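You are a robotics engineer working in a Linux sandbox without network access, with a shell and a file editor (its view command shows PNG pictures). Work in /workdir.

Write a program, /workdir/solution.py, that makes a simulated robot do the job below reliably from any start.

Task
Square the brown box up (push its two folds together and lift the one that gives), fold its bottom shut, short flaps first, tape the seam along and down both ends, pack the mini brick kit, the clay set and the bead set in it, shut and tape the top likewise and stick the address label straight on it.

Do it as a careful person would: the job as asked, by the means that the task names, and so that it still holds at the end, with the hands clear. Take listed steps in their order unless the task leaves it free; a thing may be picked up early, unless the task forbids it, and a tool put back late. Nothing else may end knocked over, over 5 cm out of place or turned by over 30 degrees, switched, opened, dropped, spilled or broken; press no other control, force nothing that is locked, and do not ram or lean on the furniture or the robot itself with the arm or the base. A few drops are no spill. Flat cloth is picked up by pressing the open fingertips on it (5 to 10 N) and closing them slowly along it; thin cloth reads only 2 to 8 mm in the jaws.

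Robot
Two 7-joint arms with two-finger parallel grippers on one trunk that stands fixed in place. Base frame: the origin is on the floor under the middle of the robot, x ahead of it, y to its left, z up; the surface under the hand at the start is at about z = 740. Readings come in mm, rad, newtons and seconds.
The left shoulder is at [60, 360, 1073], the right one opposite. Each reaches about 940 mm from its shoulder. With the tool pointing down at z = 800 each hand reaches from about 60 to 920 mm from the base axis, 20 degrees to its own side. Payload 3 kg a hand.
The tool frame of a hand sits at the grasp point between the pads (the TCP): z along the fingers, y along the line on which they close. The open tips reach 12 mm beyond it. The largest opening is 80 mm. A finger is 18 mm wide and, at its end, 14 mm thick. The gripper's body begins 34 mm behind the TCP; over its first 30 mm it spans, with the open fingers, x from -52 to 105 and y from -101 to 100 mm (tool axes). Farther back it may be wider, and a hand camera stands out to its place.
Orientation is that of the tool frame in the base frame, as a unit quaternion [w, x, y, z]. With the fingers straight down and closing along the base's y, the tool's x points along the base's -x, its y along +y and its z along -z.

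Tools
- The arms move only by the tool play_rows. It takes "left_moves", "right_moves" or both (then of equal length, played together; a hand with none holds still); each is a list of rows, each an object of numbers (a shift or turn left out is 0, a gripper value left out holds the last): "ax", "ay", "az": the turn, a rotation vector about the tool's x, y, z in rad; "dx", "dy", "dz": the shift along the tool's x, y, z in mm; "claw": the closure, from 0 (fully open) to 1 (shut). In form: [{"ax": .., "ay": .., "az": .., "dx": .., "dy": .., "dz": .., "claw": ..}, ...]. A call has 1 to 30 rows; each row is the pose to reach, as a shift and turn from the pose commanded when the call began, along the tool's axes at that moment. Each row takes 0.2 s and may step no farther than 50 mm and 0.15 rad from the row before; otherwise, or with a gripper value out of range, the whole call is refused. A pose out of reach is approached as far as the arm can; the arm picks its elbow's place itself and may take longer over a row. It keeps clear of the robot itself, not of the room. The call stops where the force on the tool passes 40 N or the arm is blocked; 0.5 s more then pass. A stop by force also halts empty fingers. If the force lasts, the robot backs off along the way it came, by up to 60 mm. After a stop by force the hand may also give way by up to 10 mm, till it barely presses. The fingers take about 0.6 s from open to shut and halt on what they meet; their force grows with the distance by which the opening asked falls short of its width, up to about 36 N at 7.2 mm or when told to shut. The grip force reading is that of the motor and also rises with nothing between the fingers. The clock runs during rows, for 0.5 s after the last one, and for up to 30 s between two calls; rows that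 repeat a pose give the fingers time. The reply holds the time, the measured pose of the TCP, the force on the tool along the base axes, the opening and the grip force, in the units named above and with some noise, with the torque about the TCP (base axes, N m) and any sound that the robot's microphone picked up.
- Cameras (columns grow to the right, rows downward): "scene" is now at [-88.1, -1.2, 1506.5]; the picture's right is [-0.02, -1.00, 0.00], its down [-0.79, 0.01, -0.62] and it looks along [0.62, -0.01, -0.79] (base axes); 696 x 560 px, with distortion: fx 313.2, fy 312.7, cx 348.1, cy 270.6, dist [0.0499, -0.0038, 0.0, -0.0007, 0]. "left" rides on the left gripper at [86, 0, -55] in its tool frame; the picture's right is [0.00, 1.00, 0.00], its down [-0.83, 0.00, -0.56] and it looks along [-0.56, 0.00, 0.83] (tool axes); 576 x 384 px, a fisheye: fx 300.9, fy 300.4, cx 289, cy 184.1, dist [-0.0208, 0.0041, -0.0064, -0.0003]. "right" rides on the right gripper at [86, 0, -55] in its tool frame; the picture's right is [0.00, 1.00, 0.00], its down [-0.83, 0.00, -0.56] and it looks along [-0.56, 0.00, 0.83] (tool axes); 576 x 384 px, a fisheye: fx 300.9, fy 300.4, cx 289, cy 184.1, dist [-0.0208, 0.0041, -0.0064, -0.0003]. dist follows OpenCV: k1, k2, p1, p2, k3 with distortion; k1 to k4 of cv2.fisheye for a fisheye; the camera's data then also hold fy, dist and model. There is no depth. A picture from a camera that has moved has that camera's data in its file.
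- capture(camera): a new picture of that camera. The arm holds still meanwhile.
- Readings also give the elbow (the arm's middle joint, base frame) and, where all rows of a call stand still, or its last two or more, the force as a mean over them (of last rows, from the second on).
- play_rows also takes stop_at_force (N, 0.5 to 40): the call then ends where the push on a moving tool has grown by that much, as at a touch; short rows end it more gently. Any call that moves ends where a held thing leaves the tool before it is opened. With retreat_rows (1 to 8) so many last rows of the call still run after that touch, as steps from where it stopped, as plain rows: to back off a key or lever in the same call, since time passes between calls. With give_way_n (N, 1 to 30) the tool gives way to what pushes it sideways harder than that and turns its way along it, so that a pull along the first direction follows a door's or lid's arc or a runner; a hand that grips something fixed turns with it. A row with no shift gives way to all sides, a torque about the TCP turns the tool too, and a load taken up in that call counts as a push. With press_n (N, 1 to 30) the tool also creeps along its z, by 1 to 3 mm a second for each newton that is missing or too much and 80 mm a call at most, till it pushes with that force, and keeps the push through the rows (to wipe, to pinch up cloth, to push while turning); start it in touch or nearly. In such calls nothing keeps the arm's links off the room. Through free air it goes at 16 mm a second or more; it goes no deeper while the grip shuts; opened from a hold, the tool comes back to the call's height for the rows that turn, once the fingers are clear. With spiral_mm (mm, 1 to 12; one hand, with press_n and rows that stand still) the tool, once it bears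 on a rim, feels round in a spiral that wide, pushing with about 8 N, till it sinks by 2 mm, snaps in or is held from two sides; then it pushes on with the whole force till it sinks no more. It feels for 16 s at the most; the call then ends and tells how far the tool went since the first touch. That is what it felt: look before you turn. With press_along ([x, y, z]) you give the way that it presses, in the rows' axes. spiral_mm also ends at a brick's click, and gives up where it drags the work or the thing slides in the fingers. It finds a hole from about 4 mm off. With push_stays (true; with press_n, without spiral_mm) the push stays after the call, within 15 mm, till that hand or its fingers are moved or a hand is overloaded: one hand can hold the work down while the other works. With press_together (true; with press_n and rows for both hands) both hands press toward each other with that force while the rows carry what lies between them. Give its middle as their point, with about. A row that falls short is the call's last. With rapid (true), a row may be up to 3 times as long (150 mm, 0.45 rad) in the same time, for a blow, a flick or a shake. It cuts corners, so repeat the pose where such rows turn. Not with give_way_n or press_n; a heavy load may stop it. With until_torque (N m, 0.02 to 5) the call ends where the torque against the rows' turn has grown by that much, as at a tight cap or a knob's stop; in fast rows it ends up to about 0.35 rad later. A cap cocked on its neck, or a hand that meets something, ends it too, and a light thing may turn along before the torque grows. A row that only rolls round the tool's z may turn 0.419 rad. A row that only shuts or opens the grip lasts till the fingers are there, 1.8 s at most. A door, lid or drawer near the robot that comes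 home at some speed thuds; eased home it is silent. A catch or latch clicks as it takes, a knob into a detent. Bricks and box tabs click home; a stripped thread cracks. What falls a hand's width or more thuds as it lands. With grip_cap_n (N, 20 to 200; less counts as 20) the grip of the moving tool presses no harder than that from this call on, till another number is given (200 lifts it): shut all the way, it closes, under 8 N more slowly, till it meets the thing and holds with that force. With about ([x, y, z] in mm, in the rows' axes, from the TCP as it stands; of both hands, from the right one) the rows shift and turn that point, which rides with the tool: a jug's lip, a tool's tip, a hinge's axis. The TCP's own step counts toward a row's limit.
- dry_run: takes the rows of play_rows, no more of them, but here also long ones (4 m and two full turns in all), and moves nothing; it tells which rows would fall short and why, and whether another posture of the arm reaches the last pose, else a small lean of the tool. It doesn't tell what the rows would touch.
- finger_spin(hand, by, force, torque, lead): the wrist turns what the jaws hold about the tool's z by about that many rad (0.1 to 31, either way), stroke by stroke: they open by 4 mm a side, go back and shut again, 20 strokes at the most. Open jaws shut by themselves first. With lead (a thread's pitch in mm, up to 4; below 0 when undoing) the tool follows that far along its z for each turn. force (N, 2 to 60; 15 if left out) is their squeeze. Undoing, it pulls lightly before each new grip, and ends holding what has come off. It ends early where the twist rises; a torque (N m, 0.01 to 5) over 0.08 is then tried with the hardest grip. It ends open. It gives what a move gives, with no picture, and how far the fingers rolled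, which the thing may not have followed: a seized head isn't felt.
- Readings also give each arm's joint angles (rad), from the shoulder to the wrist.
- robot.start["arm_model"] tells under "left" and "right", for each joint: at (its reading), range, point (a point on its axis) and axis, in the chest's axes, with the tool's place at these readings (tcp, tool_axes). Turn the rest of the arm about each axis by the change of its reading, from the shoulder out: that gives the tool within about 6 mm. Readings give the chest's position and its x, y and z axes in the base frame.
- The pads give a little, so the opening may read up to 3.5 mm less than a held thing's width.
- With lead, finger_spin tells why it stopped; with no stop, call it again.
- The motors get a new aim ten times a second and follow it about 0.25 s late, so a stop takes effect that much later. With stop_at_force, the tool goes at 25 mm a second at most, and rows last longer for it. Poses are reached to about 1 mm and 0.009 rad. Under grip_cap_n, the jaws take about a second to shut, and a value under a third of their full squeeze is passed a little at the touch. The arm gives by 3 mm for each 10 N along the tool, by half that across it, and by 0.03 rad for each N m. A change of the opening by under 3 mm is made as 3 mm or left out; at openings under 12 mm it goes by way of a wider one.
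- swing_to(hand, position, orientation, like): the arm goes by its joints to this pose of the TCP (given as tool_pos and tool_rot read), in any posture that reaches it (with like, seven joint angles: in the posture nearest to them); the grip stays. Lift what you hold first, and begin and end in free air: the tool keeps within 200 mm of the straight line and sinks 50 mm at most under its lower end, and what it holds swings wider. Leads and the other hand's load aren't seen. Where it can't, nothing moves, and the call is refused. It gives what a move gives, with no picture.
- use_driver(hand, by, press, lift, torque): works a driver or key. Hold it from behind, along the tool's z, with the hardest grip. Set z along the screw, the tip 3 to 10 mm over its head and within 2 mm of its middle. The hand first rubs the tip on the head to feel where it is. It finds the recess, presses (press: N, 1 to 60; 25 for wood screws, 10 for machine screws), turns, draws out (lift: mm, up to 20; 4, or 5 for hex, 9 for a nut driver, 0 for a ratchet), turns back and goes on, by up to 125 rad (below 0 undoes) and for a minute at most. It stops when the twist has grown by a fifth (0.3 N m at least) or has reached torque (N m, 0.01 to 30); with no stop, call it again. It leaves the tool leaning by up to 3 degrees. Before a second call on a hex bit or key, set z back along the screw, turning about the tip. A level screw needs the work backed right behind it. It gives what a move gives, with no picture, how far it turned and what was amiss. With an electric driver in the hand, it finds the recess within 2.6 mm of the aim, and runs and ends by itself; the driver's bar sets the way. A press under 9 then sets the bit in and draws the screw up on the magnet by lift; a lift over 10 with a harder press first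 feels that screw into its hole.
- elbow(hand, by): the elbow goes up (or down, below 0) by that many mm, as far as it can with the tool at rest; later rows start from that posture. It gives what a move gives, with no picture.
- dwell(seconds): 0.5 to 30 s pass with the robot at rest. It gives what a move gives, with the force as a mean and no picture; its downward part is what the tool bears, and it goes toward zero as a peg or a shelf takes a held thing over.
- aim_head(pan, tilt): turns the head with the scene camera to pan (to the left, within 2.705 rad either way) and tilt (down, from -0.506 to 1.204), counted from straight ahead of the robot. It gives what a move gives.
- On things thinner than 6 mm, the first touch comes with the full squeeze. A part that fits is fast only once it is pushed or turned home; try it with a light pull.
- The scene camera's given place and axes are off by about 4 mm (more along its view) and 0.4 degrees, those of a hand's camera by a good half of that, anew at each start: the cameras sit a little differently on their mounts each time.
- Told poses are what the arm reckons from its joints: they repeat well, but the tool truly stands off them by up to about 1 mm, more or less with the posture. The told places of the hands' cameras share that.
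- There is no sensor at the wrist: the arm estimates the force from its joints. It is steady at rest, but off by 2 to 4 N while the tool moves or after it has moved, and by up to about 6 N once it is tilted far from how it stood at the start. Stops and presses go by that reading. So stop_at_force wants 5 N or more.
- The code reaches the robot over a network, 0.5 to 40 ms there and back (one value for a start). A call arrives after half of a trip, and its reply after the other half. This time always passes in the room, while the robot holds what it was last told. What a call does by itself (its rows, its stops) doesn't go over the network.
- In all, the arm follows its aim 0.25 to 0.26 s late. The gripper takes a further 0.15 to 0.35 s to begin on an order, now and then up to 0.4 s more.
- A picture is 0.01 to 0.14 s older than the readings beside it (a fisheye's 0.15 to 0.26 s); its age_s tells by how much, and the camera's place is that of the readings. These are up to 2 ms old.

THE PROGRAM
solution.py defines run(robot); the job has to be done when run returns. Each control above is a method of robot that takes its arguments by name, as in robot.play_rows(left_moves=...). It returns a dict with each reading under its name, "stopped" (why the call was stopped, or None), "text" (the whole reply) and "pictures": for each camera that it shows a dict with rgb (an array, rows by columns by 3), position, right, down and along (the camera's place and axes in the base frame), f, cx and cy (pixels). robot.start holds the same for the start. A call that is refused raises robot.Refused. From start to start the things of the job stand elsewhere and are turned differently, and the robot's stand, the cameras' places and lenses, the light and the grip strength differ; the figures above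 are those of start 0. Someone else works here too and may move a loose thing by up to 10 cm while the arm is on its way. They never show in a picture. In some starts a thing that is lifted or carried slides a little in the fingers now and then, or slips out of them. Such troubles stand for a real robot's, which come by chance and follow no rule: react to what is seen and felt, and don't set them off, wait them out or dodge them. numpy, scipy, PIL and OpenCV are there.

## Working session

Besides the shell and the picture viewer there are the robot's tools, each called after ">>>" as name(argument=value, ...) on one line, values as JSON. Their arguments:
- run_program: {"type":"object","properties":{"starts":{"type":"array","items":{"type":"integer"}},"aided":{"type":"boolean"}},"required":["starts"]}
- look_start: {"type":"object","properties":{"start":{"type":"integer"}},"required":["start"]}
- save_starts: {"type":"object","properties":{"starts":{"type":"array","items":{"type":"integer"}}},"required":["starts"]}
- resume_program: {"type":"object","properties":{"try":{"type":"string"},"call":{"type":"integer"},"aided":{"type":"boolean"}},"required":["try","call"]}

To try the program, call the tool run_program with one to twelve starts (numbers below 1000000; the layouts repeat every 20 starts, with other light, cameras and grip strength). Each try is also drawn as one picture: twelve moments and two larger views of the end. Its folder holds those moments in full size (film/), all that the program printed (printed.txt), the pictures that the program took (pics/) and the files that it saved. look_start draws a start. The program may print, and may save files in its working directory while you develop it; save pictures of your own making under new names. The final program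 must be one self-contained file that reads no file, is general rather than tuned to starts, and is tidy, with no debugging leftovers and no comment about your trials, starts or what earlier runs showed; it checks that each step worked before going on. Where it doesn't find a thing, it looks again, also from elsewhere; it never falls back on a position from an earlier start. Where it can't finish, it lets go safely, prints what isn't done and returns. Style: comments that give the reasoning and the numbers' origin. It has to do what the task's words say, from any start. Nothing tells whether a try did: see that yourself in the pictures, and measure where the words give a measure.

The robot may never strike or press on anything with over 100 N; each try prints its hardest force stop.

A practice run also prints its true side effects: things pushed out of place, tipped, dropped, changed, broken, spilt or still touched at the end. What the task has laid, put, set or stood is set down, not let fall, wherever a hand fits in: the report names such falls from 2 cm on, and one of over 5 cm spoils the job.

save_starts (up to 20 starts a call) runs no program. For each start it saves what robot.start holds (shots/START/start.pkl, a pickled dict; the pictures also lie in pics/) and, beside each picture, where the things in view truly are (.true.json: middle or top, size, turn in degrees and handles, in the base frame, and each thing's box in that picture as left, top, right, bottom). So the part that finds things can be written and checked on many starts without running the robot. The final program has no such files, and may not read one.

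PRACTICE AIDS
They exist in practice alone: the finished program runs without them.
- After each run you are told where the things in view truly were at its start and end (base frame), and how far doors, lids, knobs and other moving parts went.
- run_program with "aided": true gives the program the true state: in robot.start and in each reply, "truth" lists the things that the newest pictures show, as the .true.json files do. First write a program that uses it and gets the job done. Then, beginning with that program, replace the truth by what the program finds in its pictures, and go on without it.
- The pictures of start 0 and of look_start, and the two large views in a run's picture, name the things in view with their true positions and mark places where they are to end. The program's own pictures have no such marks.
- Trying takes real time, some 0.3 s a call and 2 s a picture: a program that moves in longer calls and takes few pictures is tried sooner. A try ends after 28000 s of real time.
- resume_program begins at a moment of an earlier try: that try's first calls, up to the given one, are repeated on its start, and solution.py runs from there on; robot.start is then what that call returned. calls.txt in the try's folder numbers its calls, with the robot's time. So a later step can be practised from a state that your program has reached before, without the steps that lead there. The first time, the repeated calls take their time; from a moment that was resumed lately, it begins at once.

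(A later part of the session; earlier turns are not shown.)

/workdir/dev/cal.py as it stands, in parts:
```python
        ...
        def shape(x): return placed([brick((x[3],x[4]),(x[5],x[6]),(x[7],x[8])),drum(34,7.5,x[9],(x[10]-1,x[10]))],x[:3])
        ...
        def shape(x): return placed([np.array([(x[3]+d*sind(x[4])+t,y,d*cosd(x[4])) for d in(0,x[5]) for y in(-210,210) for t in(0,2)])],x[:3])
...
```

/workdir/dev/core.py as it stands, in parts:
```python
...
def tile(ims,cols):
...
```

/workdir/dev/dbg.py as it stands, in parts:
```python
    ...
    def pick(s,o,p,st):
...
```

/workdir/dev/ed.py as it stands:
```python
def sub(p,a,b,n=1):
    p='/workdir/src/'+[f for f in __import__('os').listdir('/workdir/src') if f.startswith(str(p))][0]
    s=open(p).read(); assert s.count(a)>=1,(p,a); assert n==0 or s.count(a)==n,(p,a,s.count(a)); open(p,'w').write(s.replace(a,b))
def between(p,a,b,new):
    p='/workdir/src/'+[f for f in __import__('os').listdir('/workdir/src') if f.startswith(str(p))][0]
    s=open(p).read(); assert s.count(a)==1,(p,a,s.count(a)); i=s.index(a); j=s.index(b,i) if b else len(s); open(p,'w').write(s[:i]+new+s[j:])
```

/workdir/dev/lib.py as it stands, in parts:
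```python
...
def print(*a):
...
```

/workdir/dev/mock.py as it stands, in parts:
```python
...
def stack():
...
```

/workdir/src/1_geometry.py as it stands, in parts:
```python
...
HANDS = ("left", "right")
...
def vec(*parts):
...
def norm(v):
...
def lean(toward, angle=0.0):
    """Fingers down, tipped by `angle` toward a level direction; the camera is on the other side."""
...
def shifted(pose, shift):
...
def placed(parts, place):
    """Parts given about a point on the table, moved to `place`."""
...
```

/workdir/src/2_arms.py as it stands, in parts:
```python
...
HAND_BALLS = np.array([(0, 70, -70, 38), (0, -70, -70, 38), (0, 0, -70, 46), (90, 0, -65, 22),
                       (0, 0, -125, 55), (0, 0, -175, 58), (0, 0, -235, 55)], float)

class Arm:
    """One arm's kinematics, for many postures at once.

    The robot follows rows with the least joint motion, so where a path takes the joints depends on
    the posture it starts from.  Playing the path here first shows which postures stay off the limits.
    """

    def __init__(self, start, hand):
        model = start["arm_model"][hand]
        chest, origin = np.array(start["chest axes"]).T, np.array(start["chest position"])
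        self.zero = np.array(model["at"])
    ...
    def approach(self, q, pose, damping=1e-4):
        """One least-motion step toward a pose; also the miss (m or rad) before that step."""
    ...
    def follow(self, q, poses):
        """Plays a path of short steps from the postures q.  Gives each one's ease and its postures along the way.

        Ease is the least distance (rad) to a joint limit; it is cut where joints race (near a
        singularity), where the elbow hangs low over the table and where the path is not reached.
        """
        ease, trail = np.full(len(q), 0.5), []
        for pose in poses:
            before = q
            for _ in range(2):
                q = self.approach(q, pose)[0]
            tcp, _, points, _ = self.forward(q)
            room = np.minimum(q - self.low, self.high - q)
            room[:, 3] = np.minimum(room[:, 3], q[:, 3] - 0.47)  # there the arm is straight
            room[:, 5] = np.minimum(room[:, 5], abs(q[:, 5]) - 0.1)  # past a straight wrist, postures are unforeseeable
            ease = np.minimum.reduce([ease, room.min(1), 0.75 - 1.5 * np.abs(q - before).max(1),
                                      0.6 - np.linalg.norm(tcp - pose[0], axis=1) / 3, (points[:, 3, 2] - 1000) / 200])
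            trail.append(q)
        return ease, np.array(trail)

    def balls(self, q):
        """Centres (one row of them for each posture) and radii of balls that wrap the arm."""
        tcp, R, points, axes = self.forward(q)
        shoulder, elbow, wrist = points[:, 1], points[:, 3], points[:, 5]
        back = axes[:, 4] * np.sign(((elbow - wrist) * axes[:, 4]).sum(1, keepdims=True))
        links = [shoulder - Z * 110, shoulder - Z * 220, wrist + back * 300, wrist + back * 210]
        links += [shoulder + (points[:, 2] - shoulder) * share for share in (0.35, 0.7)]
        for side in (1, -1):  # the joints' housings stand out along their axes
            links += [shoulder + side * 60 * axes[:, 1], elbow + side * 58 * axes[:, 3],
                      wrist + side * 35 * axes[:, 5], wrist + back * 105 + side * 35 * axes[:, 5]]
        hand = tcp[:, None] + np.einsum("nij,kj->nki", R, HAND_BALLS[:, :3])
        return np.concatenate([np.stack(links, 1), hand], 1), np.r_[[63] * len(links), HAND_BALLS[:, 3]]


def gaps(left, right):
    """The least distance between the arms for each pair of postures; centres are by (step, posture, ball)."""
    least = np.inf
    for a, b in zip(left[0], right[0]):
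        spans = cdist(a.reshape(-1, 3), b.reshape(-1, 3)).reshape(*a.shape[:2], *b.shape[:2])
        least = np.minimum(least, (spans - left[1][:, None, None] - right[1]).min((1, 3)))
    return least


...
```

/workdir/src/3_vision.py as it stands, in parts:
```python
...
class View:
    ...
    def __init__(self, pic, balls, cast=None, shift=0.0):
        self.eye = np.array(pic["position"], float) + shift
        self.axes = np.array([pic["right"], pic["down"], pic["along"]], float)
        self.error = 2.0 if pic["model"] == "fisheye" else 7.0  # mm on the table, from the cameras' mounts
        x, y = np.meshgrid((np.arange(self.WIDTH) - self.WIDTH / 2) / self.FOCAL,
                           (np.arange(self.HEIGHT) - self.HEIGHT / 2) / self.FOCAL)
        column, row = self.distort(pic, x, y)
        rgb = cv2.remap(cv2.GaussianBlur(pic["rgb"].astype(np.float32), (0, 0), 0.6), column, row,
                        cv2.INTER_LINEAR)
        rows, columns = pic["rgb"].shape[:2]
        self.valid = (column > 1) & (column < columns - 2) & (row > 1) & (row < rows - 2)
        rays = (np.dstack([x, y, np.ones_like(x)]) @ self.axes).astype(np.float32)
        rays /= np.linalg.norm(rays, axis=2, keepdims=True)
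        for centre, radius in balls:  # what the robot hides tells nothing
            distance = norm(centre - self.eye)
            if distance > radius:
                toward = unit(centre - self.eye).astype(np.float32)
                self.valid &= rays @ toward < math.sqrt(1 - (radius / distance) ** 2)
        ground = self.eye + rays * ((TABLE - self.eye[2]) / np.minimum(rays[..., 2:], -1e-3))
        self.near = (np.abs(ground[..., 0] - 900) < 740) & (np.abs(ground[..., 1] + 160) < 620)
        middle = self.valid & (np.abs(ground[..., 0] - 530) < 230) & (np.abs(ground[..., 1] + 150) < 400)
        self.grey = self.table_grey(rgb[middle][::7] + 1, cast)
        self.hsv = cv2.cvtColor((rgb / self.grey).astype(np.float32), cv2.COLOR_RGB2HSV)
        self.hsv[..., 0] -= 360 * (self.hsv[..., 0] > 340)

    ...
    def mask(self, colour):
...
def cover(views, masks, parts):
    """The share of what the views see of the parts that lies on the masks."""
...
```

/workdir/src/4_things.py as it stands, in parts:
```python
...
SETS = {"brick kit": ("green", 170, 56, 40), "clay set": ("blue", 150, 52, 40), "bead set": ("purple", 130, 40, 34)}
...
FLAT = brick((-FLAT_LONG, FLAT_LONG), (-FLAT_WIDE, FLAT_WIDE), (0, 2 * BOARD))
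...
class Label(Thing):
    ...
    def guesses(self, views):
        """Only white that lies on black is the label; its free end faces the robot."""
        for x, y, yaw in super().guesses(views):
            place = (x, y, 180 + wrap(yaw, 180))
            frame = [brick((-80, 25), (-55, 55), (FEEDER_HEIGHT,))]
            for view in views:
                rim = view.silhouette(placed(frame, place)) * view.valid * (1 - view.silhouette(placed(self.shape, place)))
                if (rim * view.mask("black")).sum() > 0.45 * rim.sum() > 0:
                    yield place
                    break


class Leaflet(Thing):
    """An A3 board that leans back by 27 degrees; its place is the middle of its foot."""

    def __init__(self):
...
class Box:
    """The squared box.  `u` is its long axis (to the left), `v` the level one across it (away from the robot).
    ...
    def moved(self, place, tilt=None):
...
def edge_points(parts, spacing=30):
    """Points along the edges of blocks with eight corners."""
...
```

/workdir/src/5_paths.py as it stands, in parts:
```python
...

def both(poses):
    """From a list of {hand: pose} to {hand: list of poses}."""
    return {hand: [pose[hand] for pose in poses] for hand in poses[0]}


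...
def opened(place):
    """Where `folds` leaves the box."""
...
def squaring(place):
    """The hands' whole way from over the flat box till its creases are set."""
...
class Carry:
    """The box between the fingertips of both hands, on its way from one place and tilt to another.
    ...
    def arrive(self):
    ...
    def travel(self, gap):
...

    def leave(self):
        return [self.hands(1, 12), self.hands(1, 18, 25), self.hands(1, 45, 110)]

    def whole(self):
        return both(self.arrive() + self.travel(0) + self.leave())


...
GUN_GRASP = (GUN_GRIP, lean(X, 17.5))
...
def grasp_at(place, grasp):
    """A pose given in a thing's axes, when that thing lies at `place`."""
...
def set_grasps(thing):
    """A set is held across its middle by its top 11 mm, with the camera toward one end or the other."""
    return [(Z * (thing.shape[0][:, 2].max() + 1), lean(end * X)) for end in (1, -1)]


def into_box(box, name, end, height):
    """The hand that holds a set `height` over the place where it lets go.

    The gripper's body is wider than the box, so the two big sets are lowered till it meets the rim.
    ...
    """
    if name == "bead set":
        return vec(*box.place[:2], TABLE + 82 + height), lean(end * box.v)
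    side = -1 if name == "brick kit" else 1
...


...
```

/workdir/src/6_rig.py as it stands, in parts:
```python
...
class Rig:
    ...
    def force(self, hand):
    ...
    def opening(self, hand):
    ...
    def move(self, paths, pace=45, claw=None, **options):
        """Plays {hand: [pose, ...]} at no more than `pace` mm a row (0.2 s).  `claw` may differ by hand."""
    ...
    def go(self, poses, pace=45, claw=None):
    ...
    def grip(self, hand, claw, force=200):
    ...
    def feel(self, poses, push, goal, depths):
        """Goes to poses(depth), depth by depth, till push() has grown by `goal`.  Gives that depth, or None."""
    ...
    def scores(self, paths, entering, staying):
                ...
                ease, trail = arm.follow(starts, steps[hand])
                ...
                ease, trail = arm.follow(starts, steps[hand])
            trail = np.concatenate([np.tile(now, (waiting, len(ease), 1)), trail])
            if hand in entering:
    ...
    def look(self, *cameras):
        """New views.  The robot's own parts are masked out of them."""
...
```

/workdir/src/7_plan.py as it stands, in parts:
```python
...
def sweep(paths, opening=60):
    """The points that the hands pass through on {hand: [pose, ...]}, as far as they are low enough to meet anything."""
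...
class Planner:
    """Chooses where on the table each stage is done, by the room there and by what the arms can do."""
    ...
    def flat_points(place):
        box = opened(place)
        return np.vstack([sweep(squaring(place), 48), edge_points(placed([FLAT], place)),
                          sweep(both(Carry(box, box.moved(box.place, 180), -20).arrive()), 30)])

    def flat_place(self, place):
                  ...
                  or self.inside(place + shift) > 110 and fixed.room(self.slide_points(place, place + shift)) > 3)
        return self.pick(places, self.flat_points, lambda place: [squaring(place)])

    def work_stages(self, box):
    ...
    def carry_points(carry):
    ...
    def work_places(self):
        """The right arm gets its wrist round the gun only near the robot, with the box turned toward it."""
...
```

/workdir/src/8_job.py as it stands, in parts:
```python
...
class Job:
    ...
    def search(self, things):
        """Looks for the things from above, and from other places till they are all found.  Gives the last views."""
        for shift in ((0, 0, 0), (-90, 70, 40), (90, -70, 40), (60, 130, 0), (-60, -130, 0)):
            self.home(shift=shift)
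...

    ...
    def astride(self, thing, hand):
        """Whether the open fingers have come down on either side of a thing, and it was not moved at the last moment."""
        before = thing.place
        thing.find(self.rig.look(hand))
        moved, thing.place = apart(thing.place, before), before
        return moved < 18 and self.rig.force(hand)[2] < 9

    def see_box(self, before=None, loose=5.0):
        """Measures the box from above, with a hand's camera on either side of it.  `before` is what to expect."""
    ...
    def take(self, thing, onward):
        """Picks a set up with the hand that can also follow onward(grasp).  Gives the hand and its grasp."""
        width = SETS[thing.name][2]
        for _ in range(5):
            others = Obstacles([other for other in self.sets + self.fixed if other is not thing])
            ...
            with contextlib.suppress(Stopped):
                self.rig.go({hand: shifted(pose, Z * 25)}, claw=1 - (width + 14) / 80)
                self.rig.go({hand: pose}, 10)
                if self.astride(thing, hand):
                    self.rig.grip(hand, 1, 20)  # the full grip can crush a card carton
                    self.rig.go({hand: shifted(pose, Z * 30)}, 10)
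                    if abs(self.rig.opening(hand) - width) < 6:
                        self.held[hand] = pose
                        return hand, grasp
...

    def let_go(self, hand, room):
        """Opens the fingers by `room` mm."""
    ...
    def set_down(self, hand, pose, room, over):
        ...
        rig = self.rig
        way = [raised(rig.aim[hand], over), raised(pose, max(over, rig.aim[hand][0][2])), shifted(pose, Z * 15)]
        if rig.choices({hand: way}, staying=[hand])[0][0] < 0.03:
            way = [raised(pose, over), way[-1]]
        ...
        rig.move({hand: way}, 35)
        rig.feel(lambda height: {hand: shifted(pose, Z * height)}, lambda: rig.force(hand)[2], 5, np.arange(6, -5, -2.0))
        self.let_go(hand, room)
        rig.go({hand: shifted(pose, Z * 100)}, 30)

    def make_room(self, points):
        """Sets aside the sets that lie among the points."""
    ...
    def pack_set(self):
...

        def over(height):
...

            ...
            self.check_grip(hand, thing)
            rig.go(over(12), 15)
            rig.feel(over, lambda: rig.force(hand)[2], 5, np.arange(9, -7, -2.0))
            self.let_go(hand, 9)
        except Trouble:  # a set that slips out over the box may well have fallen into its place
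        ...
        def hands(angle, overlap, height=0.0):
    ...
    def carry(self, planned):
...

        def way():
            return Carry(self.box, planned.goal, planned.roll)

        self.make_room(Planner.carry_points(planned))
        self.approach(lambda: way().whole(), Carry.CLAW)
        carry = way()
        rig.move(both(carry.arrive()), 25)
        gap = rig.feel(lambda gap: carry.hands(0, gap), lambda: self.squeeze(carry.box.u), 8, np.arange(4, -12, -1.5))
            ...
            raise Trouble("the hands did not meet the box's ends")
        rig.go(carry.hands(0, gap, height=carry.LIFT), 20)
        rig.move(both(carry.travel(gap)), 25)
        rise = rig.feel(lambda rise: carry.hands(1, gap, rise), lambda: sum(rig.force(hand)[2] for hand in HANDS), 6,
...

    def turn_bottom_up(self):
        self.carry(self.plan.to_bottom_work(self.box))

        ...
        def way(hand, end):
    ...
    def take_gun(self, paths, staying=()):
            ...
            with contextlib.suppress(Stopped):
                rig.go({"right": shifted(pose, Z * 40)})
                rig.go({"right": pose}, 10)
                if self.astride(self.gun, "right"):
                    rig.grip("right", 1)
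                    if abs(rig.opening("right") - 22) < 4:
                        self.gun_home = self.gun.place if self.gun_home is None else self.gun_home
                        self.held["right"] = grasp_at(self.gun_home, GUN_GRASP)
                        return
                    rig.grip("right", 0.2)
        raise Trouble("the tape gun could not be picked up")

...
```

View /workdir/m.png

```bash
cd /workdir; ls runs/047_start29/pics | tr '\n' ' ' | cut -c1-1500; ls runs/047_start29/pics | wc -l; grep -n capture runs/047_start29/calls.txt | tail -12
```

```text
000_left.json 000_left.png 000_right.json 000_right.png 000_scene.json 000_scene.png 006_scene.json 006_scene.png 007_left.json 007_left.png 008_right.json 008_right.png 011_scene.json 011_scene.png 012_left.json 012_left.png 013_right.json 013_right.png 020_scene.json 020_scene.png 021_left.json 021_left.png 022_right.json 022_right.png 033_scene.json 033_scene.png 034_left.json 034_left.png 035_right.json 035_right.png 041_scene.json 041_scene.png 042_left.json 042_left.png 043_right.json 043_right.png 054_scene.json 054_scene.png 055_left.json 055_left.png 056_right.json 056_right.png 064_scene.json 064_scene.png 065_left.json 065_left.png 066_right.json 066_right.png 110_scene.json 110_scene.png 111_left.json 111_left.png 112_right.json 112_right.png 117_scene.json 117_scene.png 118_left.json 118_left.png 119_right.json 119_right.png 142_scene.json 142_scene.png 143_left.json 143_left.png 144_right.json 144_right.png 150_scene.json 150_scene.png 151_left.json 151_left.png 152_right.json 152_right.png 162_scene.json 162_scene.png 163_left.json 163_left.png 164_right.json 164_right.png 174_scene.json 174_scene.png 175_left.json 175_left.png 176_right.json 176_right.png 197_scene.json 197_scene.png 198_right.json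 198_right.png 203_right.json 203_right.png 206_right.json 206_right.png 298_scene.json 298_scene.png 299_left.json 299_left.png 300_right.json 300_right.png 323_scene.json 323_scene.png 324_left.json 324_left.png 325_right.json 325_right.png 331_scene.json 331_scene
230
514:514 637.1 s capture
597:597 731.3 s capture
598:598 731.4 s capture
599:599 731.5 s capture
605:605 739.9 s capture
610:610 748.5 s capture
643:643 807.5 s capture
644:644 807.6 s capture
645:645 807.6 s capture
646:646 807.8 s capture
647:647 807.9 s capture
648:648 808.0 s capture
```

```bash
cd /workdir; python - <<'E'
from PIL import Image
import glob
fs=[]
for r in (29,35):
    a=sorted(glob.glob(f'runs/047_start{r}/pics/*_left.png')); fs+=a[-6:-4]
    print([x[-12:] for x in a[-9:]])
ims=[Image.open(f) for f in fs[:4]]
m=Image.new('RGB',(1152,384*((len(ims)+1)//2)))
for i,im in enumerate(ims): m.paste(im,((i%2)*576,(i//2)*384))
m.save('m.png')
E
```

```text
['492_left.png', '498_left.png', '508_left.png', '519_left.png', '639_left.png', '646_left.png', '651_left.png', '686_left.png', '689_left.png']
['489_left.png', '495_left.png', '505_left.png', '516_left.png', '638_left.png', '645_left.png', '650_left.png', '691_left.png', '694_left.png']
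```

View /workdir/m.png

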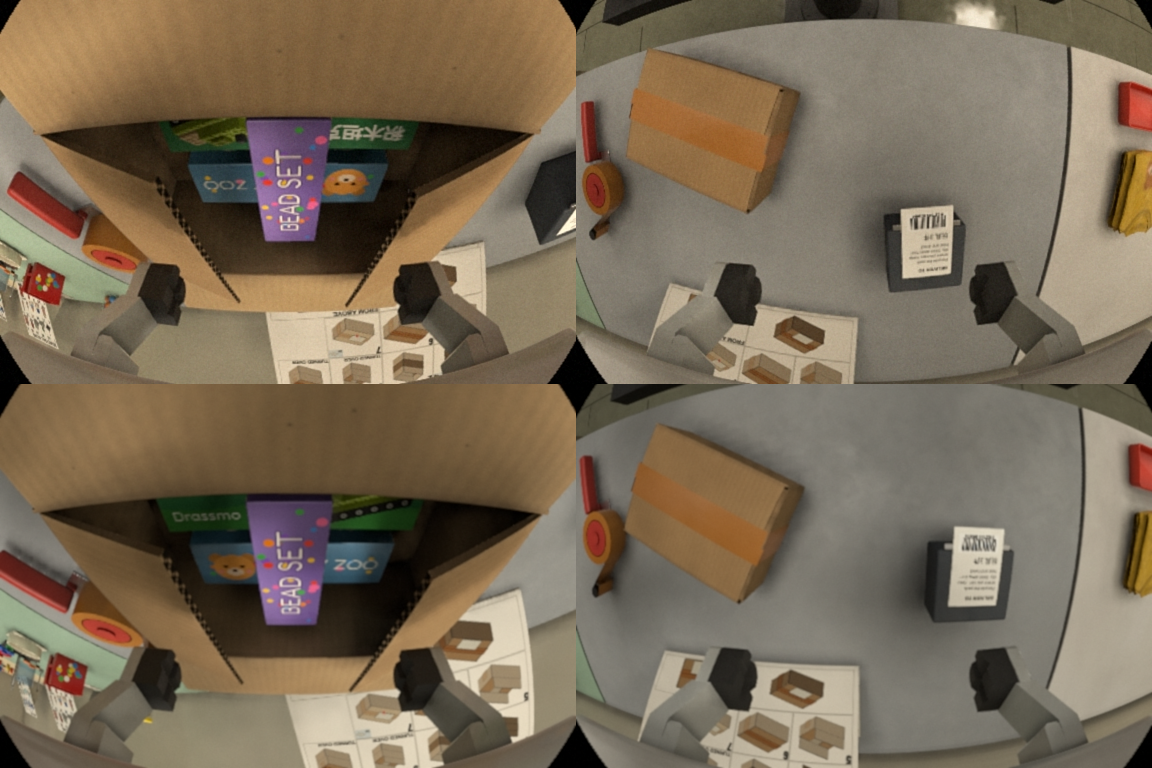

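```bash
cd /workdir; python - <<'E'
from PIL import Image
import glob
fs=[]
for r in (29,35):
    a=sorted(glob.glob(f'runs/047_start{r}/pics/*_left.png')); fs+=a[-4:-2]
ims=[Image.open(f).resize((432,288)) for f in fs[:4]]
m=Image.new('RGB',(864,576))
for i,im in enumerate(ims): m.paste(im,((i%2)*432,(i//2)*288))
m.save('m.png')
E
```

```text
(no output)
```

View /workdir/m.png

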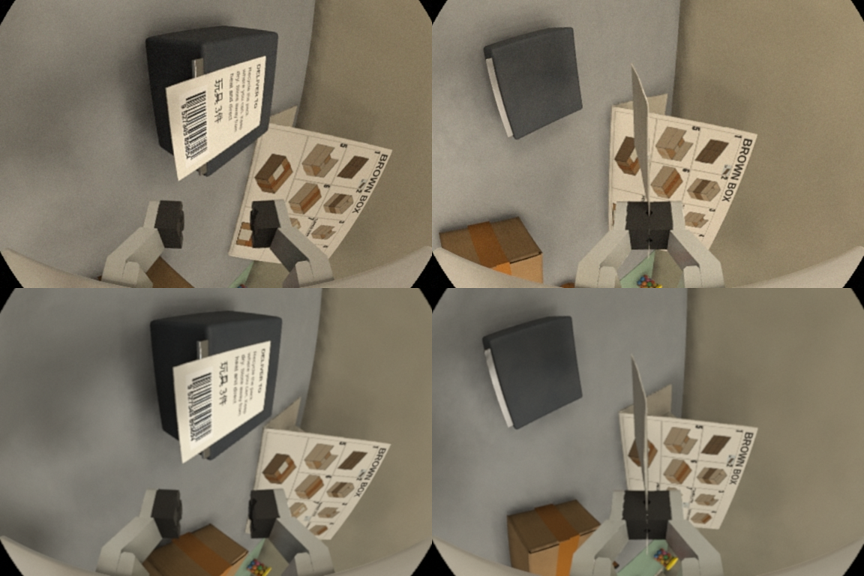

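```bash
cd /workdir; cp -r src src_047; PYTHONPATH=dev python - <<'E'
from ed import *
sub(2,'''        singularity), where the elbow hangs low over the table and where the path is not reached.
''','''        singularity), where the elbow hangs low over the table and where the path is not reached.  It is
        also cut near the head's mast and the arm's own shoulder, where the robot swings the elbow off unasked.
''')
sub(2,'''        return ease, np.array(trail)
''','''        centres, radii = self.balls(np.vstack(trail[::2]))
        mast = (np.linalg.norm(centres[..., :2] - MAST, axis=2) - radii).min(1)
        own = (np.linalg.norm(centres[:, OUTER_BALLS, None] - centres[:, None, INNER_BALLS], axis=3)
               - radii[OUTER_BALLS, None] - radii[INNER_BALLS]).min((1, 2))
        return np.minimum(ease, np.minimum(mast - 30, own - 10).reshape(-1, len(q)).min(0) / 170), np.array(trail)
''')
sub(2,'''

class Arm:''','''INNER_BALLS, OUTER_BALLS = [0, 1, 6, 10], [2, 3, 8, 9, *range(12, 21)]  # of Arm.balls: shoulder; forearm and hand
MAST = vec(-200, 0)


class Arm:''')
E
sed -n 1,8p src/2_arms.py; cat dev/all.sh; time bash dev/all.sh
```

```text
# ---------------------------------------------------------------------------------- the arms
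# Balls (x, y, z, radius; tool axes) that wrap the gripper's body, camera and wrist.
HAND_BALLS = np.array([(0, 70, -70, 38), (0, -70, -70, 38), (0, 0, -70, 46), (90, 0, -65, 22),
                       (0, 0, -125, 55), (0, 0, -175, 58), (0, 0, -235, 55)], float)
INNER_BALLS, OUTER_BALLS = [0, 1, 6, 10], [2, 3, 8, 9, *range(12, 21)]  # of Arm.balls: shoulder; forearm and hand
MAST = vec(-200, 0)


cd /workdir/dev; (OMP_NUM_THREADS=1 python dbg.py "range(0,20,2)" > /tmp/a.txt 2>&1 &  OMP_NUM_THREADS=1 python dbg.py "range(1,20,2)" > /tmp/b.txt 2>&1; wait); cat /tmp/a.txt /tmp/b.txt | sed 's/  */ /g; s/\[ /[/g' | cut -c1-330
 0 [440 -180 68] [480 -220 90] [440 -180 68] brL clL(room -1) beR FAIL 21 fold_long_flaps: a pose was out of reach [('fold_long_flaps', 400), ('move', 59)] {'left': array([[-0.1, 1.2, 1.7, 2.3, -1.7, 1.6, 2.1]]), 'right': array([[0.6, 0.4, -0.5, 2.2, 0.5, 1.4, -3. ]])} | sim 441s swings 25 cpu 50
 2 clL slide[-15. 30. 0.] [440 -180 68] [480 -140 90] gap15=28 [430 -210 61] brR clL beR lim20=0.02 FAIL 21 fold_long_flaps: a pose was out of reach [('fold_long_flaps', 400), ('move', 59)] {'left': array([[0.2, 0.3, 1.1, 2.4, -1.2, 0.7, 2.1]]), 'right': array([[-1.4, 1.4, 1.4, 2.2, -0.8, 1.5, -1.9]])} | sim 473s swings 23 cpu 5
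 4 [470 -180 68] [500 -240 90] [480 -240 54] brL clL beR lim21=0.04 | sim 606s swings 25 cpu 51
 6 brR [440 -180 68] [460 -200 90] [420 -120 75] brR clL(room 3) beR FAIL 21 fold_long_flaps: a pose was out of reach [('fold_long_flaps', 400), ('move', 59)] {'left': array([[-0.2, 1.2, 1.7, 2.4, -1.6, 1.6, 2.1]]), 'right': array([[0.7, 0.4, -0.5, 2.1, 0.5, 1.4, -3. ]])} | sim 454s swings 26 cpu 51
 8 brL slide[-30. 0. 8.] [440 -180 68] [480 -180 90] [440 -180 68] brL clL beR(room -2) FAIL 21 fold_long_flaps: a pose was out of reach [('fold_long_flaps', 400), ('move', 59)] {'left': array([[-0.1, 1.2, 1.7, 2.3, -1.7, 1.6, 2.1]]), 'right': array([[0.6, 0.4, -0.5, 2.2, 0.5, 1.4, -3. ]])} | sim 467s swings 24 cpu 58
10 [440 -180 68] [480 -180 90] [430 -210 61] brL clL(room 3) beL(room -3) lim20=0.02 FAIL 21 fold_long_flaps: a pose was out of reach [('fold_long_flaps', 400), ('move', 59)] {'left': array([[-0.1, 1.2, 1.7, 2.3, -1.8, 1.6, 2.1]]), 'right': array([[-1.4, 1.4, 1.4, 2.2, -0.8, 1.5, -1.9]])} | sim 430s swings 20 cpu 54
12 [440 -180 68] [460 -220 90] [450 -150 68] brL clL beR FAIL 21 fold_long_flaps: a pose was out of reach [('fold_long_flaps', 400), ('move', 59)] {'left': array([[-0.2, 1.2, 1.7, 2.4, -1.7, 1.6, 2.1]]), 'right': array([[0.7, 0.4, -0.5, 2.1, 0.5, 1.4, -3. ]])} | sim 435s swings 22 cpu 55
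14 [440 -180 68] [480 -160 90] [430 -210 61] brL clL beL(room -3) lim20=0.02 FAIL 21 fold_long_flaps: a pose was out of reach [('fold_long_flaps', 400), ('move', 59)] {'left': array([[0.2, 0.3, 1.1, 2.4, -1.2, 0.7, 2.1]]), 'right': array([[-1.4, 1.4, 1.4, 2.2, -0.8, 1.5, -1.9]])} | sim 443s swings 21 cpu 52
16 slide[0. -15. 0.] [440 -180 68] [460 -180 90] [440 -180 68] brL clL(room 3) beR FAIL 21 fold_long_flaps: a pose was out of reach [('fold_long_flaps', 400), ('move', 59)] {'left': array([[-0.1, 1.2, 1.7, 2.3, -1.7, 1.6, 2.1]]), 'right': array([[0.6, 0.4, -0.5, 2.2, 0.5, 1.4, -3. ]])} | sim 449s swings 22 cpu 54
18 slide[-30. 15. 16.] [450 -210 68] gap6=20 [500 -300 110] [430 -210 61] brR clL beL lim20=0.02 FAIL 21 fold_long_flaps: a pose was out of reach [('fold_long_flaps', 400), ('move', 59)] {'left': array([[-0.1, 0.6, 1.5, 2.3, -1.4, 1.1, 2.1]]), 'right': array([[-1.4, 1.4, 1.4, 2.2, -0.8, 1.5, -1.9]])} | sim 448s swings 19 cpu 79
 1 [440 -180 68] [480 -140 90] [440 -210 61] brR clL(room 4) beR lim20=0.03 FAIL 21 fold_long_flaps: a pose was out of reach [('fold_long_flaps', 400), ('move', 59)] {'left': array([[0.3, 0.2, 1. , 2.4, -1.2, 0.7, 2.1]]), 'right': array([[-1.3, 1.4, 1.4, 2.2, -0.8, 1.6, -1.9]])} | sim 435s swings 21 cpu 53
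 3 slide[-15. 0. 0.] [440 -180 68] [480 -160 90] [400 -120 68] brR clL beL lim20=0.01 FAIL 21 fold_long_flaps: a pose was out of reach [('fold_long_flaps', 400), ('move', 59)] {'left': array([[-0.3, 1. , 1.7, 2.5, -1.6, 1.4, 2.1]]), 'right': array([[0.5, 0.3, -0.3, 2.3, 0.5, 1.3, -2.9]])} | sim 452s swings 22 cpu 50
 5 slide[0. 30. 0.] [440 -180 68] [460 -180 90] [430 -150 61] brL clL(room 3) beL lim20=0.04 FAIL 21 fold_long_flaps: a pose was out of reach [('fold_long_flaps', 400), ('move', 59)] {'left': array([[-0.2, 1.3, 1.8, 2.5, -1.7, 1.6, 2.1]]), 'right': array([[0.4, 0.3, -0.3, 2.3, 0.5, 1.3, -2.8]])} | sim 454s swings 24 cpu 54
 7 [440 -180 68] [480 -200 90] lim14=0.00 [440 -180 68] brR clL beL FAIL 21 fold_long_flaps: a pose was out of reach [('fold_long_flaps', 400), ('move', 59)] {'left': array([[-0.1, 1.2, 1.7, 2.3, -1.7, 1.6, 2.1]]), 'right': array([[0.6, 0.4, -0.5, 2.2, 0.5, 1.4, -3. ]])} | sim 434s swings 22 cpu 50
 9 slide[0. -15. 8.] [440 -180 68] [480 -180 90] [410 -150 68] brR clL(room 3) beR lim20=0.03 FAIL 21 fold_long_flaps: a pose was out of reach [('fold_long_flaps', 400), ('move', 59)] {'left': array([[-0.2, 1.2, 1.7, 2.4, -1.7, 1.6, 2.1]]), 'right': array([[0.8, 0.4, -0.6, 2.3, 0.6, 1.3, -3. ]])} | sim 454s swings 23 cpu 53
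11 [440 -180 68] [480 -180 90] [430 -210 61] brL clL beR lim20=0.02 FAIL 21 fold_long_flaps: a pose was out of reach [('fold_long_flaps', 400), ('move', 59)] {'left': array([[-0.1, 1.2, 1.7, 2.3, -1.8, 1.6, 2.1]]), 'right': array([[-1.3, 1.4, 1.4, 2.2, -0.8, 1.5, -1.9]])} | sim 435s swings 22 cpu 54
13 [440 -180 68] [480 -180 90] [400 -120 68] brL clL beR lim20=0.01 FAIL 21 fold_long_flaps: a pose was out of reach [('fold_long_flaps', 400), ('move', 59)] {'left': array([[-0.3, 1. , 1.7, 2.5, -1.6, 1.4, 2.1]]), 'right': array([[0.5, 0.3, -0.2, 2.3, 0.5, 1.2, -2.8]])} | sim 427s swings 20 cpu 55
15 [410 -150 68] [460 -160 90] [410 -120 68] brR clL(room -4) beL FAIL 21 fold_long_flaps: a pose was out of reach [('fold_long_flaps', 400), ('move', 59)] {'left': array([[-0.3, 1.1, 1.7, 2.5, -1.6, 1.4, 2.1]]), 'right': array([[0.5, 0.3, -0.3, 2.2, 0.5, 1.3, -2.9]])} | sim 436s swings 22 cpu 56
17 slide[-15. -15. 0.] [440 -180 68] [480 -180 90] [420 -150 68] brL clL(room 3) beR lim20=0.06 FAIL 21 fold_long_flaps: a pose was out of reach [('fold_long_flaps', 400), ('move', 59)] {'left': array([[-0.2, 0.9, 1.6, 2.4, -1.5, 1.3, 2.1]]), 'right': array([[0.7, 0.4, -0.5, 2.2, 0.5, 1.3, -2.9]])} | sim 451s swings 23 cpu 56
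19 [440 -180 68] [480 -180 90] [440 -180 68] brL clL beR(room -6) FAIL 21 fold_long_flaps: a pose was out of reach [('fold_long_flaps', 400), ('move', 59)] {'left': array([[-0.1, 1.2, 1.7, 2.3, -1.7, 1.6, 2.1]]), 'right': array([[0.6, 0.4, -0.5, 2.2, 0.5, 1.4, -3. ]])} | sim 438s swings 21 cpu 54
real	9m17.859s
user	17m25.120s
sys	0m23.310s
```

```bash
cd /workdir; cp src_047/2_arms.py src/2_arms.py; PYTHONPATH=dev python - <<'E'
from ed import *
sub(2,'''        return np.concatenate([np.stack(links, 1), hand], 1), np.r_[[63] * len(links), HAND_BALLS[:, 3]]
''','''        return np.concatenate([np.stack(links, 1), hand], 1), np.r_[[63] * len(links), HAND_BALLS[:, 3]]

    def elbow_room(self, trail):
        """Like ease, but from the head's mast and the arm's own shoulder; near those the robot swings the elbow off."""
        centres, radii = self.balls(trail.reshape(-1, 7))
        shoulder, outer = [0, 1, 6, 10], [2, 3, 8, 9, *range(12, 21)]
        mast = (np.linalg.norm(centres[..., :2] - MAST, axis=2) - radii).min(1)
        own = (np.linalg.norm(centres[:, outer, None] - centres[:, None, shoulder], axis=3)
               - radii[outer, None] - radii[shoulder]).min((1, 2))
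        return np.minimum(mast - 30, own - 10).reshape(len(trail), -1).min(0) / 170
''')
sub(2,'''

class Arm:''','''MAST = vec(-200, 0)


class Arm:''')
sub(5,'''def both(poses):''','''class Laden(dict):
    """Paths on which both hands hold one load, so that neither arm may get stuck."""


def both(poses):''')
sub(5,'''        return both(self.arrive() + self.travel(0) + self.leave())
''','''        return Laden(both(self.arrive() + self.travel(0) + self.leave()))
''')
sub(6,'''            trail = np.concatenate([np.tile(now, (waiting''','''            if isinstance(paths, Laden):
                ease = np.minimum(ease, np.maximum(arm.elbow_room(trail[::2]), 0.01))
            trail = np.concatenate([np.tile(now, (waiting''')
sub(7,'''        return self.pick(places, self.flat_points, lambda place: [squaring(place)])
''','''        return self.pick(places, self.flat_points, lambda place: [squaring(place), Carry(
            opened(place), Box(self.work_places()[0], 180), -25).whole()])
''')
E
cat dev/dbg.py; cat dev/mock.py | head -80
```

```text
src=open('/workdir/dev/t5.py').read().rsplit("if __name__",1)[0]
exec(src)
e0=Rig.enter
def enter(s,paths,claw=None,hands=HANDS,staying=()):
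    try: return e0(s,paths,claw,hands,staying)
    except Trouble:
        paths=paths[0] if isinstance(paths,list) else paths; above={h for h in hands if h in paths}
        print('enter fail',{h:[p[0].round() for p in v][:6] for h,v in paths.items()},{h:(s.aim[h][0].round(),s.joints(h).round(1)) for h in HANDS})
        print([round(float(c[0]),2) for c in s.choices(paths,above,staying)[:5]],{h:[round(float(c[0]),2) for c in s.choices({h:paths[h]})[:1]] for h in paths})
        raise
Rig.enter=enter
if os.environ.get('E'):
    c0=Rig.choices
    def choices(s,paths,entering=(),staying=()):
        r=c0(s,paths,entering,staying); st=stack()
        if any(w in ' '.join(st) for w in os.environ['E'].split(',')) and (entering or staying): print('   ',st,list(entering),list(staying),round(r[0][0],2),r[0][1])
        return r
    Rig.choices=choices
    p0=Planner.pick
    def pick(s,o,p,st):
        r=p0(s,o,p,st); print('   pick',stack(),[round(s.ease(x),2) for x in st(r)]); return r
    Planner.pick=pick
for n in eval(sys.argv[1]): mockrun(n)
exec(open('/workdir/dev/core.py').read())
import time
def layout(n):
    n%=20; T=truths(n); L=pickle.load(open('/workdir/dev/layouts.pkl','rb'))[n]; out={'edge':(L[1][0][0],X.copy())}
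    extra={6:{'red tape gun':dict(centre=[429,-596],yaw=10)},15:{'red tape gun':dict(centre=[429,-496],yaw=10)}}
    T.update(extra.get(n,{}))
    for k in('brown box','mini brick kit','clay set','bead set','address label','red tape gun','box leaflet'):
        if k in T: out[k]=true_place(k,T[k])
        else: out[k]=None
    return out
def true_place(k,g):
    c=vec(*g['centre'][:2],g['yaw'])
    if k=='brown box': c[:2]+=85*heading(c[2])[:2]; c[2]+=180
    if k=='box leaflet': c[2]+=90; c[:2]-=92*heading(c[2])[:2]
    if k=='address label': c[2]+=270
    return c
def q2R(q): return Rotation.from_quat([q[1],q[2],q[3],q[0]]).as_matrix()
def stack():
    f=sys._getframe(); st=[]
    while f:
        if f.f_code.co_filename.endswith(('8_job.py','6_rig.py')) and f.f_code.co_name not in('call','move','go'): st.append(f'{f.f_code.co_name}:{f.f_lineno}')
        f=f.f_back
    return st
class Mock:
    class Refused(Exception): pass
    def __init__(s,n):
        s.start=pickle.load(open(f'/workdir/shots/{n%20}/start.pkl','rb')); s.arms={h:Arm(s.start,h) for h in HANDS}
        s.q={h:np.array([s.start[h+'_joint angles']]) for h in HANDS}; s.cmd={h:(np.array(s.start[h+'_tool_pos']),q2R(s.start[h+'_tool_rot'])) for h in HANDS}
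        s.w={h:80. for h in HANDS}; s.t=0; s.calls=0; s.swings=0; s.gap=999; s.room=9
    def reply(s,text=''):
        s.calls+=1; r=dict(stopped=None,text=text,clock=round(s.t,1))
        for h in HANDS:
            p,R,_,_=s.arms[h].forward(s.q[h]); x,y,z,w=Rotation.from_matrix(R[0]).as_quat()
            r.update({h+'_tool_pos':p[0].tolist(),h+'_tool_rot':[w,x,y,z],h+'_ft_force':[0,0,0],h+'_wrist_torque':[0,0,0],h+'_grip_width':s.w[h],h+'_joint angles':s.q[h][0].tolist()})
        return r
    def play_rows(s,**kw):
        rows={h:kw[h+'_moves'] for h in HANDS if h+'_moves' in kw}; base=dict(s.cmd); s.t+=.5
        assert len({len(r) for r in rows.values()})==1
        for i in range(len(next(iter(rows.values())))):
            s.t+=.2
            for h in rows:
                r=rows[h][i]; p=base[h][0]+base[h][1]@[r['dx'],r['dy'],r['dz']]; R=base[h][1]@Rotation.from_rotvec([r['ax'],r['ay'],r['az']]).as_matrix()
                assert norm(p-s.cmd[h][0])<50 and norm(rotvec(R.T@s.cmd[h][1]))<.15
                s.cmd[h]=(p,R)
                if 'claw' in r: assert 0<=r['claw']<=1; s.w[h]=80*(1-r['claw'])
                for _ in range(5): s.q[h],miss=s.arms[h].approach(s.q[h],(p,R))
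                a=s.arms[h]; rm=np.minimum(s.q[h]-a.low,a.high-s.q[h]).min()
                if rm<s.room: s.room=rm; s.lim=f"{stack()} {h} row {i} {p.round()} {s.q[h][0]}"
                if miss[0]>.01: return s.reply(f'{h} out of reach {s.q[h]}')
            (cl,rl),(cr,rr)=(s.arms[h].balls(s.q[h]) for h in HANDS); d=cdist(cl[0],cr[0])-rl[:,None]-rr
            if d.min()<s.gap:
                s.gap=d.min(); f=sys._getframe(); st=[]
                while f: 
                    if f.f_code.co_filename.endswith(('8_job.py',)): st.append(f'{f.f_code.co_name}:{f.f_lineno}')
                    f=f.f_back
                s.where=f"{st} row {i} balls {[int(x) for x in np.unravel_index(d.argmin(),d.shape)]} L{s.cmd['left'][0].round()} {s.q['left'][0]} R{s.cmd['right'][0].round()} {s.q['right'][0]}"
        return s.reply()
    def swing_to(s,hand,position,orientation,like):
        s.q[hand]=np.array([like]); s.cmd[hand]=(np.array(position),q2R(orientation)); s.t+=3; s.swings+=1
        for _ in range(20): s.q[hand],_m=s.arms[hand].approach(s.q[hand],s.cmd[hand])
        return s.reply()
    def dry_run(s,**k): return dict(text='')
    def dwell(s,seconds): s.t+=seconds; return s.reply()
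    def aim_head(s,**k): return s.reply()
```

```bash
cd /workdir; PYTHONPATH=dev python - <<'E'
from ed import *
sub(7,'''        return self.pick(places, self.flat_points, lambda place: [squaring(place), Carry(
            opened(place), Box(self.work_places()[0], 180), -25).whole()])
''','''        return self.pick(places, self.flat_points, lambda place: [squaring(place), first_hold(place)])
''')
sub(7,'''        box = opened(place)
        return np.vstack([sweep(squaring(place), 48), edge_points(placed([FLAT], place)),
                          sweep(both(Carry(box, box.moved(box.place, 180), -20).arrive()), 30)])
''','''        return np.vstack([sweep(squaring(place), 48), edge_points(placed([FLAT], place)), sweep(first_hold(place), 30)])
''')
sub(5,'''    def leave(self):
        return [self.hands(1, 12), self.hands(1, 18, 25), self.hands(1, 45, 110)]

    def whole(self):
        return Laden(both(self.arrive() + self.travel(0) + self.leave()))
''','''    def leave(self, share):
        return [self.hands(share, 12), self.hands(share, 18, 25), self.hands(share, 45, 110)]

    def whole(self):
        return Laden(both(self.arrive() + self.travel(0) + self.leave(1)))


def first_hold(place):
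    """The hands' way to the ends of the box that was squared at `place`."""
    box = opened(place)
    return Laden(both(Carry(box, box.moved(box.place, 180), -20).arrive()))
''')
between(8,'''        rig.go(carry.hands(0, gap, height=carry.LIFT), 20)
''','''    def turn_bottom_up''','''        way = carry.travel(gap)
        try:
            rig.go(way[0], 20)
            rig.move(both(way), 25)
        except Stopped:  # a fall would knock the box out of square, so it goes back the way it came
            done = np.argmin([norm(poses["left"][1] - rig.aim["left"][1]) for poses in way[:-1]])
            rig.move(both(way[done::-1] + [carry.hands(0, gap, 12)]), 15)
            self.land(carry, 0, gap)
            raise
        self.land(carry, 1, gap)
        self.box = self.box.moved(carry.goal.place, carry.goal.tilt)
        self.see_box()

    def land(self, carry, share, gap):
        """Lowers the box till the table bears it, and lets go."""
        rig = self.rig
        rise = rig.feel(lambda rise: carry.hands(share, gap, rise), lambda: sum(rig.force(hand)[2] for hand in HANDS),
                        6, np.arange(6, -9, -2.0))
        rise = (rise or 0) + 1
        rig.move(both([carry.hands(share, 3, rise), carry.hands(share, 12, rise)]), 4)
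        rig.move(both(carry.leave(share)[1:]), 30)

''')
sub(8,'''        def way():
            return Carry(self.box, planned.goal, planned.roll)

        self.make_room(Planner.carry_points(planned))
        self.approach(lambda: way().whole(), Carry.CLAW)
        carry = way()
''','''        def renewed():
            return Carry(self.box, planned.goal, planned.roll)

        self.make_room(Planner.carry_points(planned))
        self.approach(lambda: renewed().whole(), Carry.CLAW)
        carry = renewed()
''')
# sets
sub(8,'''        width = SETS[thing.name][2]
''','''        width, height = SETS[thing.name][2:]
''')
sub(8,'''                self.rig.go({hand: shifted(pose, Z * 25)}, claw=1 - (width + 14) / 80)
                self.rig.go({hand: pose}, 10)
''','''                self.rig.go({hand: shifted(pose, Z * 32)}, claw=1 - (width + 14) / 80)
                self.rig.move({hand: [pose]}, stop_at_force=12)
''')
sub(8,'''                    if abs(self.rig.opening(hand) - width) < 6:
''','''                    if height - 6 < self.rig.opening(hand) < width + 6:  # after a fall it may lie on its side
''')
sub(8,'''shifted(pose, Z * 15)]
        if rig.choices''','''shifted(pose, Z * 24)]
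        if rig.choices''')
sub(8,'''lambda: rig.force(hand)[2], 5, np.arange(6, -5, -2.0))
        self.let_go(hand, room)''','''lambda: rig.force(hand)[2], 5,
                 (18, 14, 10, 7, 4, 2, 0, -2, -4))
        self.let_go(hand, room)''')
sub(8,'''            rig.go(over(12), 15)
            rig.feel(over, lambda: rig.force(hand)[2], 5, np.arange(9, -7, -2.0))
''','''            rig.go(over(21), 15)
            rig.feel(over, lambda: rig.force(hand)[2], 5, (17, 13, 9, 6, 3, 1, -1, -3, -5))
''')
sub(5,'''    """A set is held across its middle by its top 11 mm, with the camera toward one end or the other."""
    return [(Z * (thing.shape[0][:, 2].max() + 1), lean(end * X)) for end in (1, -1)]
''','''    """A set is held across its middle, with the camera toward one end or the other.

    The big ones are held by only their top 11 mm, as that lets them reach farthest into the box.
    """
    return [(Z * (26 if thing.name == "bead set" else 41), lean(end * X)) for end in (1, -1)]
''')
sub(5,'TABLE + 82 + height','TABLE + 73 + height')
sub(8,'''            rig.go({"right": pose}, 10)
''','''            rig.go({"right": pose}, 10)
''') if 0 else None
sub(8,'''                rig.go({"right": shifted(pose, Z * 40)})
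                rig.go({"right": pose}, 10)
                if self.astride(self.gun, "right"):
                    rig.grip("right", 1)
                    if abs(rig.opening("right") - 22) < 4:
                        self.gun_home = self.gun.place if self.gun_home is None else self.gun_home
                        self.held["right"] = grasp_at(self.gun_home, GUN_GRASP)
                        return
                    rig.grip("right", 0.2)
''','''                rig.go({"right": shifted(pose, Z * 45)})
                rig.move({"right": [pose]}, stop_at_force=12)
                rig.grip("right", 1)
                if abs(rig.opening("right") - 22) < 4:
                    self.gun_home = self.gun.place if self.gun_home is None else self.gun_home
                    self.held["right"] = grasp_at(self.gun_home, GUN_GRASP)
                    return
                rig.grip("right", 0.2)
''')
# label
sub(8,'''            rig.look(hand)
            return hand, side
''','''            views = rig.look(hand)
            if cover(views, [views[0].mask("white")], placed(self.label.shape, self.label.place)) < 0.4:
                return hand, side  # the feeder is bare
            rig.grip(hand, 0.6)
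''')
sub(8,'''(60, 130, 0), (-60, -130, 0)):''','''(0, -260, 0), (0, 220, 0)):''')
sub(3,'''(np.abs(ground[..., 1] + 160) < 620)''','''(np.abs(ground[..., 1] + 240) < 720)''')
E
grep -n "^def sub\|^def between" -A6 dev/ed.py | head -30; time bash dev/all.sh
```

```text
1:def sub(p,a,b,n=1):
2-    p='/workdir/src/'+[f for f in __import__('os').listdir('/workdir/src') if f.startswith(str(p))][0]
3-    s=open(p).read(); assert s.count(a)>=1,(p,a); assert n==0 or s.count(a)==n,(p,a,s.count(a)); open(p,'w').write(s.replace(a,b))
4:def between(p,a,b,new):
5-    p='/workdir/src/'+[f for f in __import__('os').listdir('/workdir/src') if f.startswith(str(p))][0]
6-    s=open(p).read(); assert s.count(a)==1,(p,a,s.count(a)); i=s.index(a); j=s.index(b,i) if b else len(s); open(p,'w').write(s[:i]+new+s[j:])
Traceback (most recent call last):
 File "/workdir/dev/dbg.py", line 23, in <module>
 for n in eval(sys.argv[1]): mockrun(n)
 ~~~~~~~^^^
 File "<string>", line 28, in mockrun
 File "/workdir/src/8_job.py", line 602, in stick_label
 hand, side = self.peel_label()
 ~~~~~~~~~~~~~~~^^
 File "/workdir/src/8_job.py", line 595, in peel_label
 if cover(views, [views[0].mask("white")], placed(self.label.shape, self.label.place)) < 0.4:
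 ^^^^^^^^^^^^^
AttributeError: 'NoneType' object has no attribute 'mask'
Traceback (most recent call last):
 File "/workdir/dev/dbg.py", line 23, in <module>
 for n in eval(sys.argv[1]): mockrun(n)
 ~~~~~~~^^^
 File "<string>", line 28, in mockrun
 File "/workdir/src/8_job.py", line 602, in stick_label
 hand, side = self.peel_label()
 ~~~~~~~~~~~~~~~^^
 File "/workdir/src/8_job.py", line 595, in peel_label
 if cover(views, [views[0].mask("white")], placed(self.label.shape, self.label.place)) < 0.4:
 ^^^^^^^^^^^^^
AttributeError: 'NoneType' object has no attribute 'mask'
real	0m24.878s
user	0m37.962s
sys	0m0.803s
```

```bash
cd /workdir; cat dev/t5.py | head -40; PYTHONPATH=dev python - <<'E'
from ed import *
sub(8,'''            views = rig.look(hand)
            if cover(views, [views[0].mask("white")], placed(self.label.shape, self.label.place)) < 0.4:
                return hand, side  # the feeder is bare
''','''            if self.label.gone(rig.look(hand)):
                return hand, side
''')
sub(4,'''                    yield place
                    break
''','''                    yield place
                    break

    def gone(self, views):
        """Whether the feeder is bare."""
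        return cover(views, [self.mask(view) for view in views], placed(self.shape, self.place)) < 0.4
''')
E
```

```text
exec(open('/workdir/dev/t3.py').read().split("if __name__")[0])
import traceback
def mockrun(n):
    L,th=world(n); M=Mock(n); J=Job(M); rig=J.rig
    real={'brown box':L['brown box'],'brick kit':th['mini brick kit'].place,'clay set':th['clay set'].place,'bead set':th['bead set'].place,'tape gun':th['red tape gun'].place,'address label':th['address label'].place,'leaflet':th['box leaflet'].place}
    def find(s,views):
        if s.place is None: s.place=np.array(real[s.name],float)
        return True
    Box.refit=lambda s,*a,**k:(s,1); Thing.find=find; rig.look=lambda *c:[None]*len(c); J.edge=(vec(L['edge'][0],0,TABLE),X); Box.holds=lambda *a:True; Label.find=find; J.check_label=lambda:0
    globals()['table_edge']=lambda v:J.edge
    def feel(poses,push,goal,depths):
        d=depths[len(depths)//3]; rig.go(poses(d)); M.t+=.7*len(depths)//3; return d
    rig.feel=feel; J.hold_down=lambda h,p,f,first=0:rig.go({h:p(0)}) or 0
    def push(f): rig.sounds+='rip'; return 7
    J.roller_push=push; J.astride=lambda *a:True
    g0=rig.grip
    def grip(h,c,*a):
        g0(h,c,*a)
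        if c==1: f=sys._getframe(1); M.w[h]=f.f_locals.get('width',22); rig.reply=M.reply()
    rig.grip=grip
    o=f'{n:2d}'; t0=time.time(); s0=J.slide; a0=J.take
    def slide(g): nonlocal o; o+=f' slide{(g-J.flat.place).round()}'; s0(g)
    def take(t,w):
        nonlocal o; r=a0(t,w); room=Obstacles([x for x in J.sets+J.fixed if x is not t]).room(swept([grasp_at(t.place,r[1])],hand_points(SETS[t.name][2]+14))); o+=f" {t.name[:2]}{r[0][0].upper()}"+(f'(room {room:.0f})' if room<5 else ''); return r
    J.slide=slide; J.take=take
    for k,(_,st) in enumerate([(w,st) for w,sts in J.stages() for st in sts]):
        M.gap=999; M.room=9; sw=M.swings
        try: st()
        except Trouble as e: o+=f' FAIL {k} {st.__name__}: {e} {[(f.name,f.lineno) for f in traceback.extract_tb(e.__traceback__)][1:]} {M.q}'; break
        if M.gap<30: o+=f' gap{k}={M.gap:.0f}'+(f' {M.where}\n' if os.environ.get('V') else '')
        if M.room<.06: o+=f' lim{k}={M.room:.2f}'+(f' {M.lim}\n' if os.environ.get('V') else '')
        if st.__name__ in('turn_bottom_up','bring_near','lay_down'): o+=f' {J.box.place.astype(int)}'
    print(o,f'| sim {M.t:.0f}s swings {M.swings} cpu {time.time()-t0:.0f}',flush=True)
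if __name__=='__main__':
    for n in eval(sys.argv[1]): mockrun(n)
```

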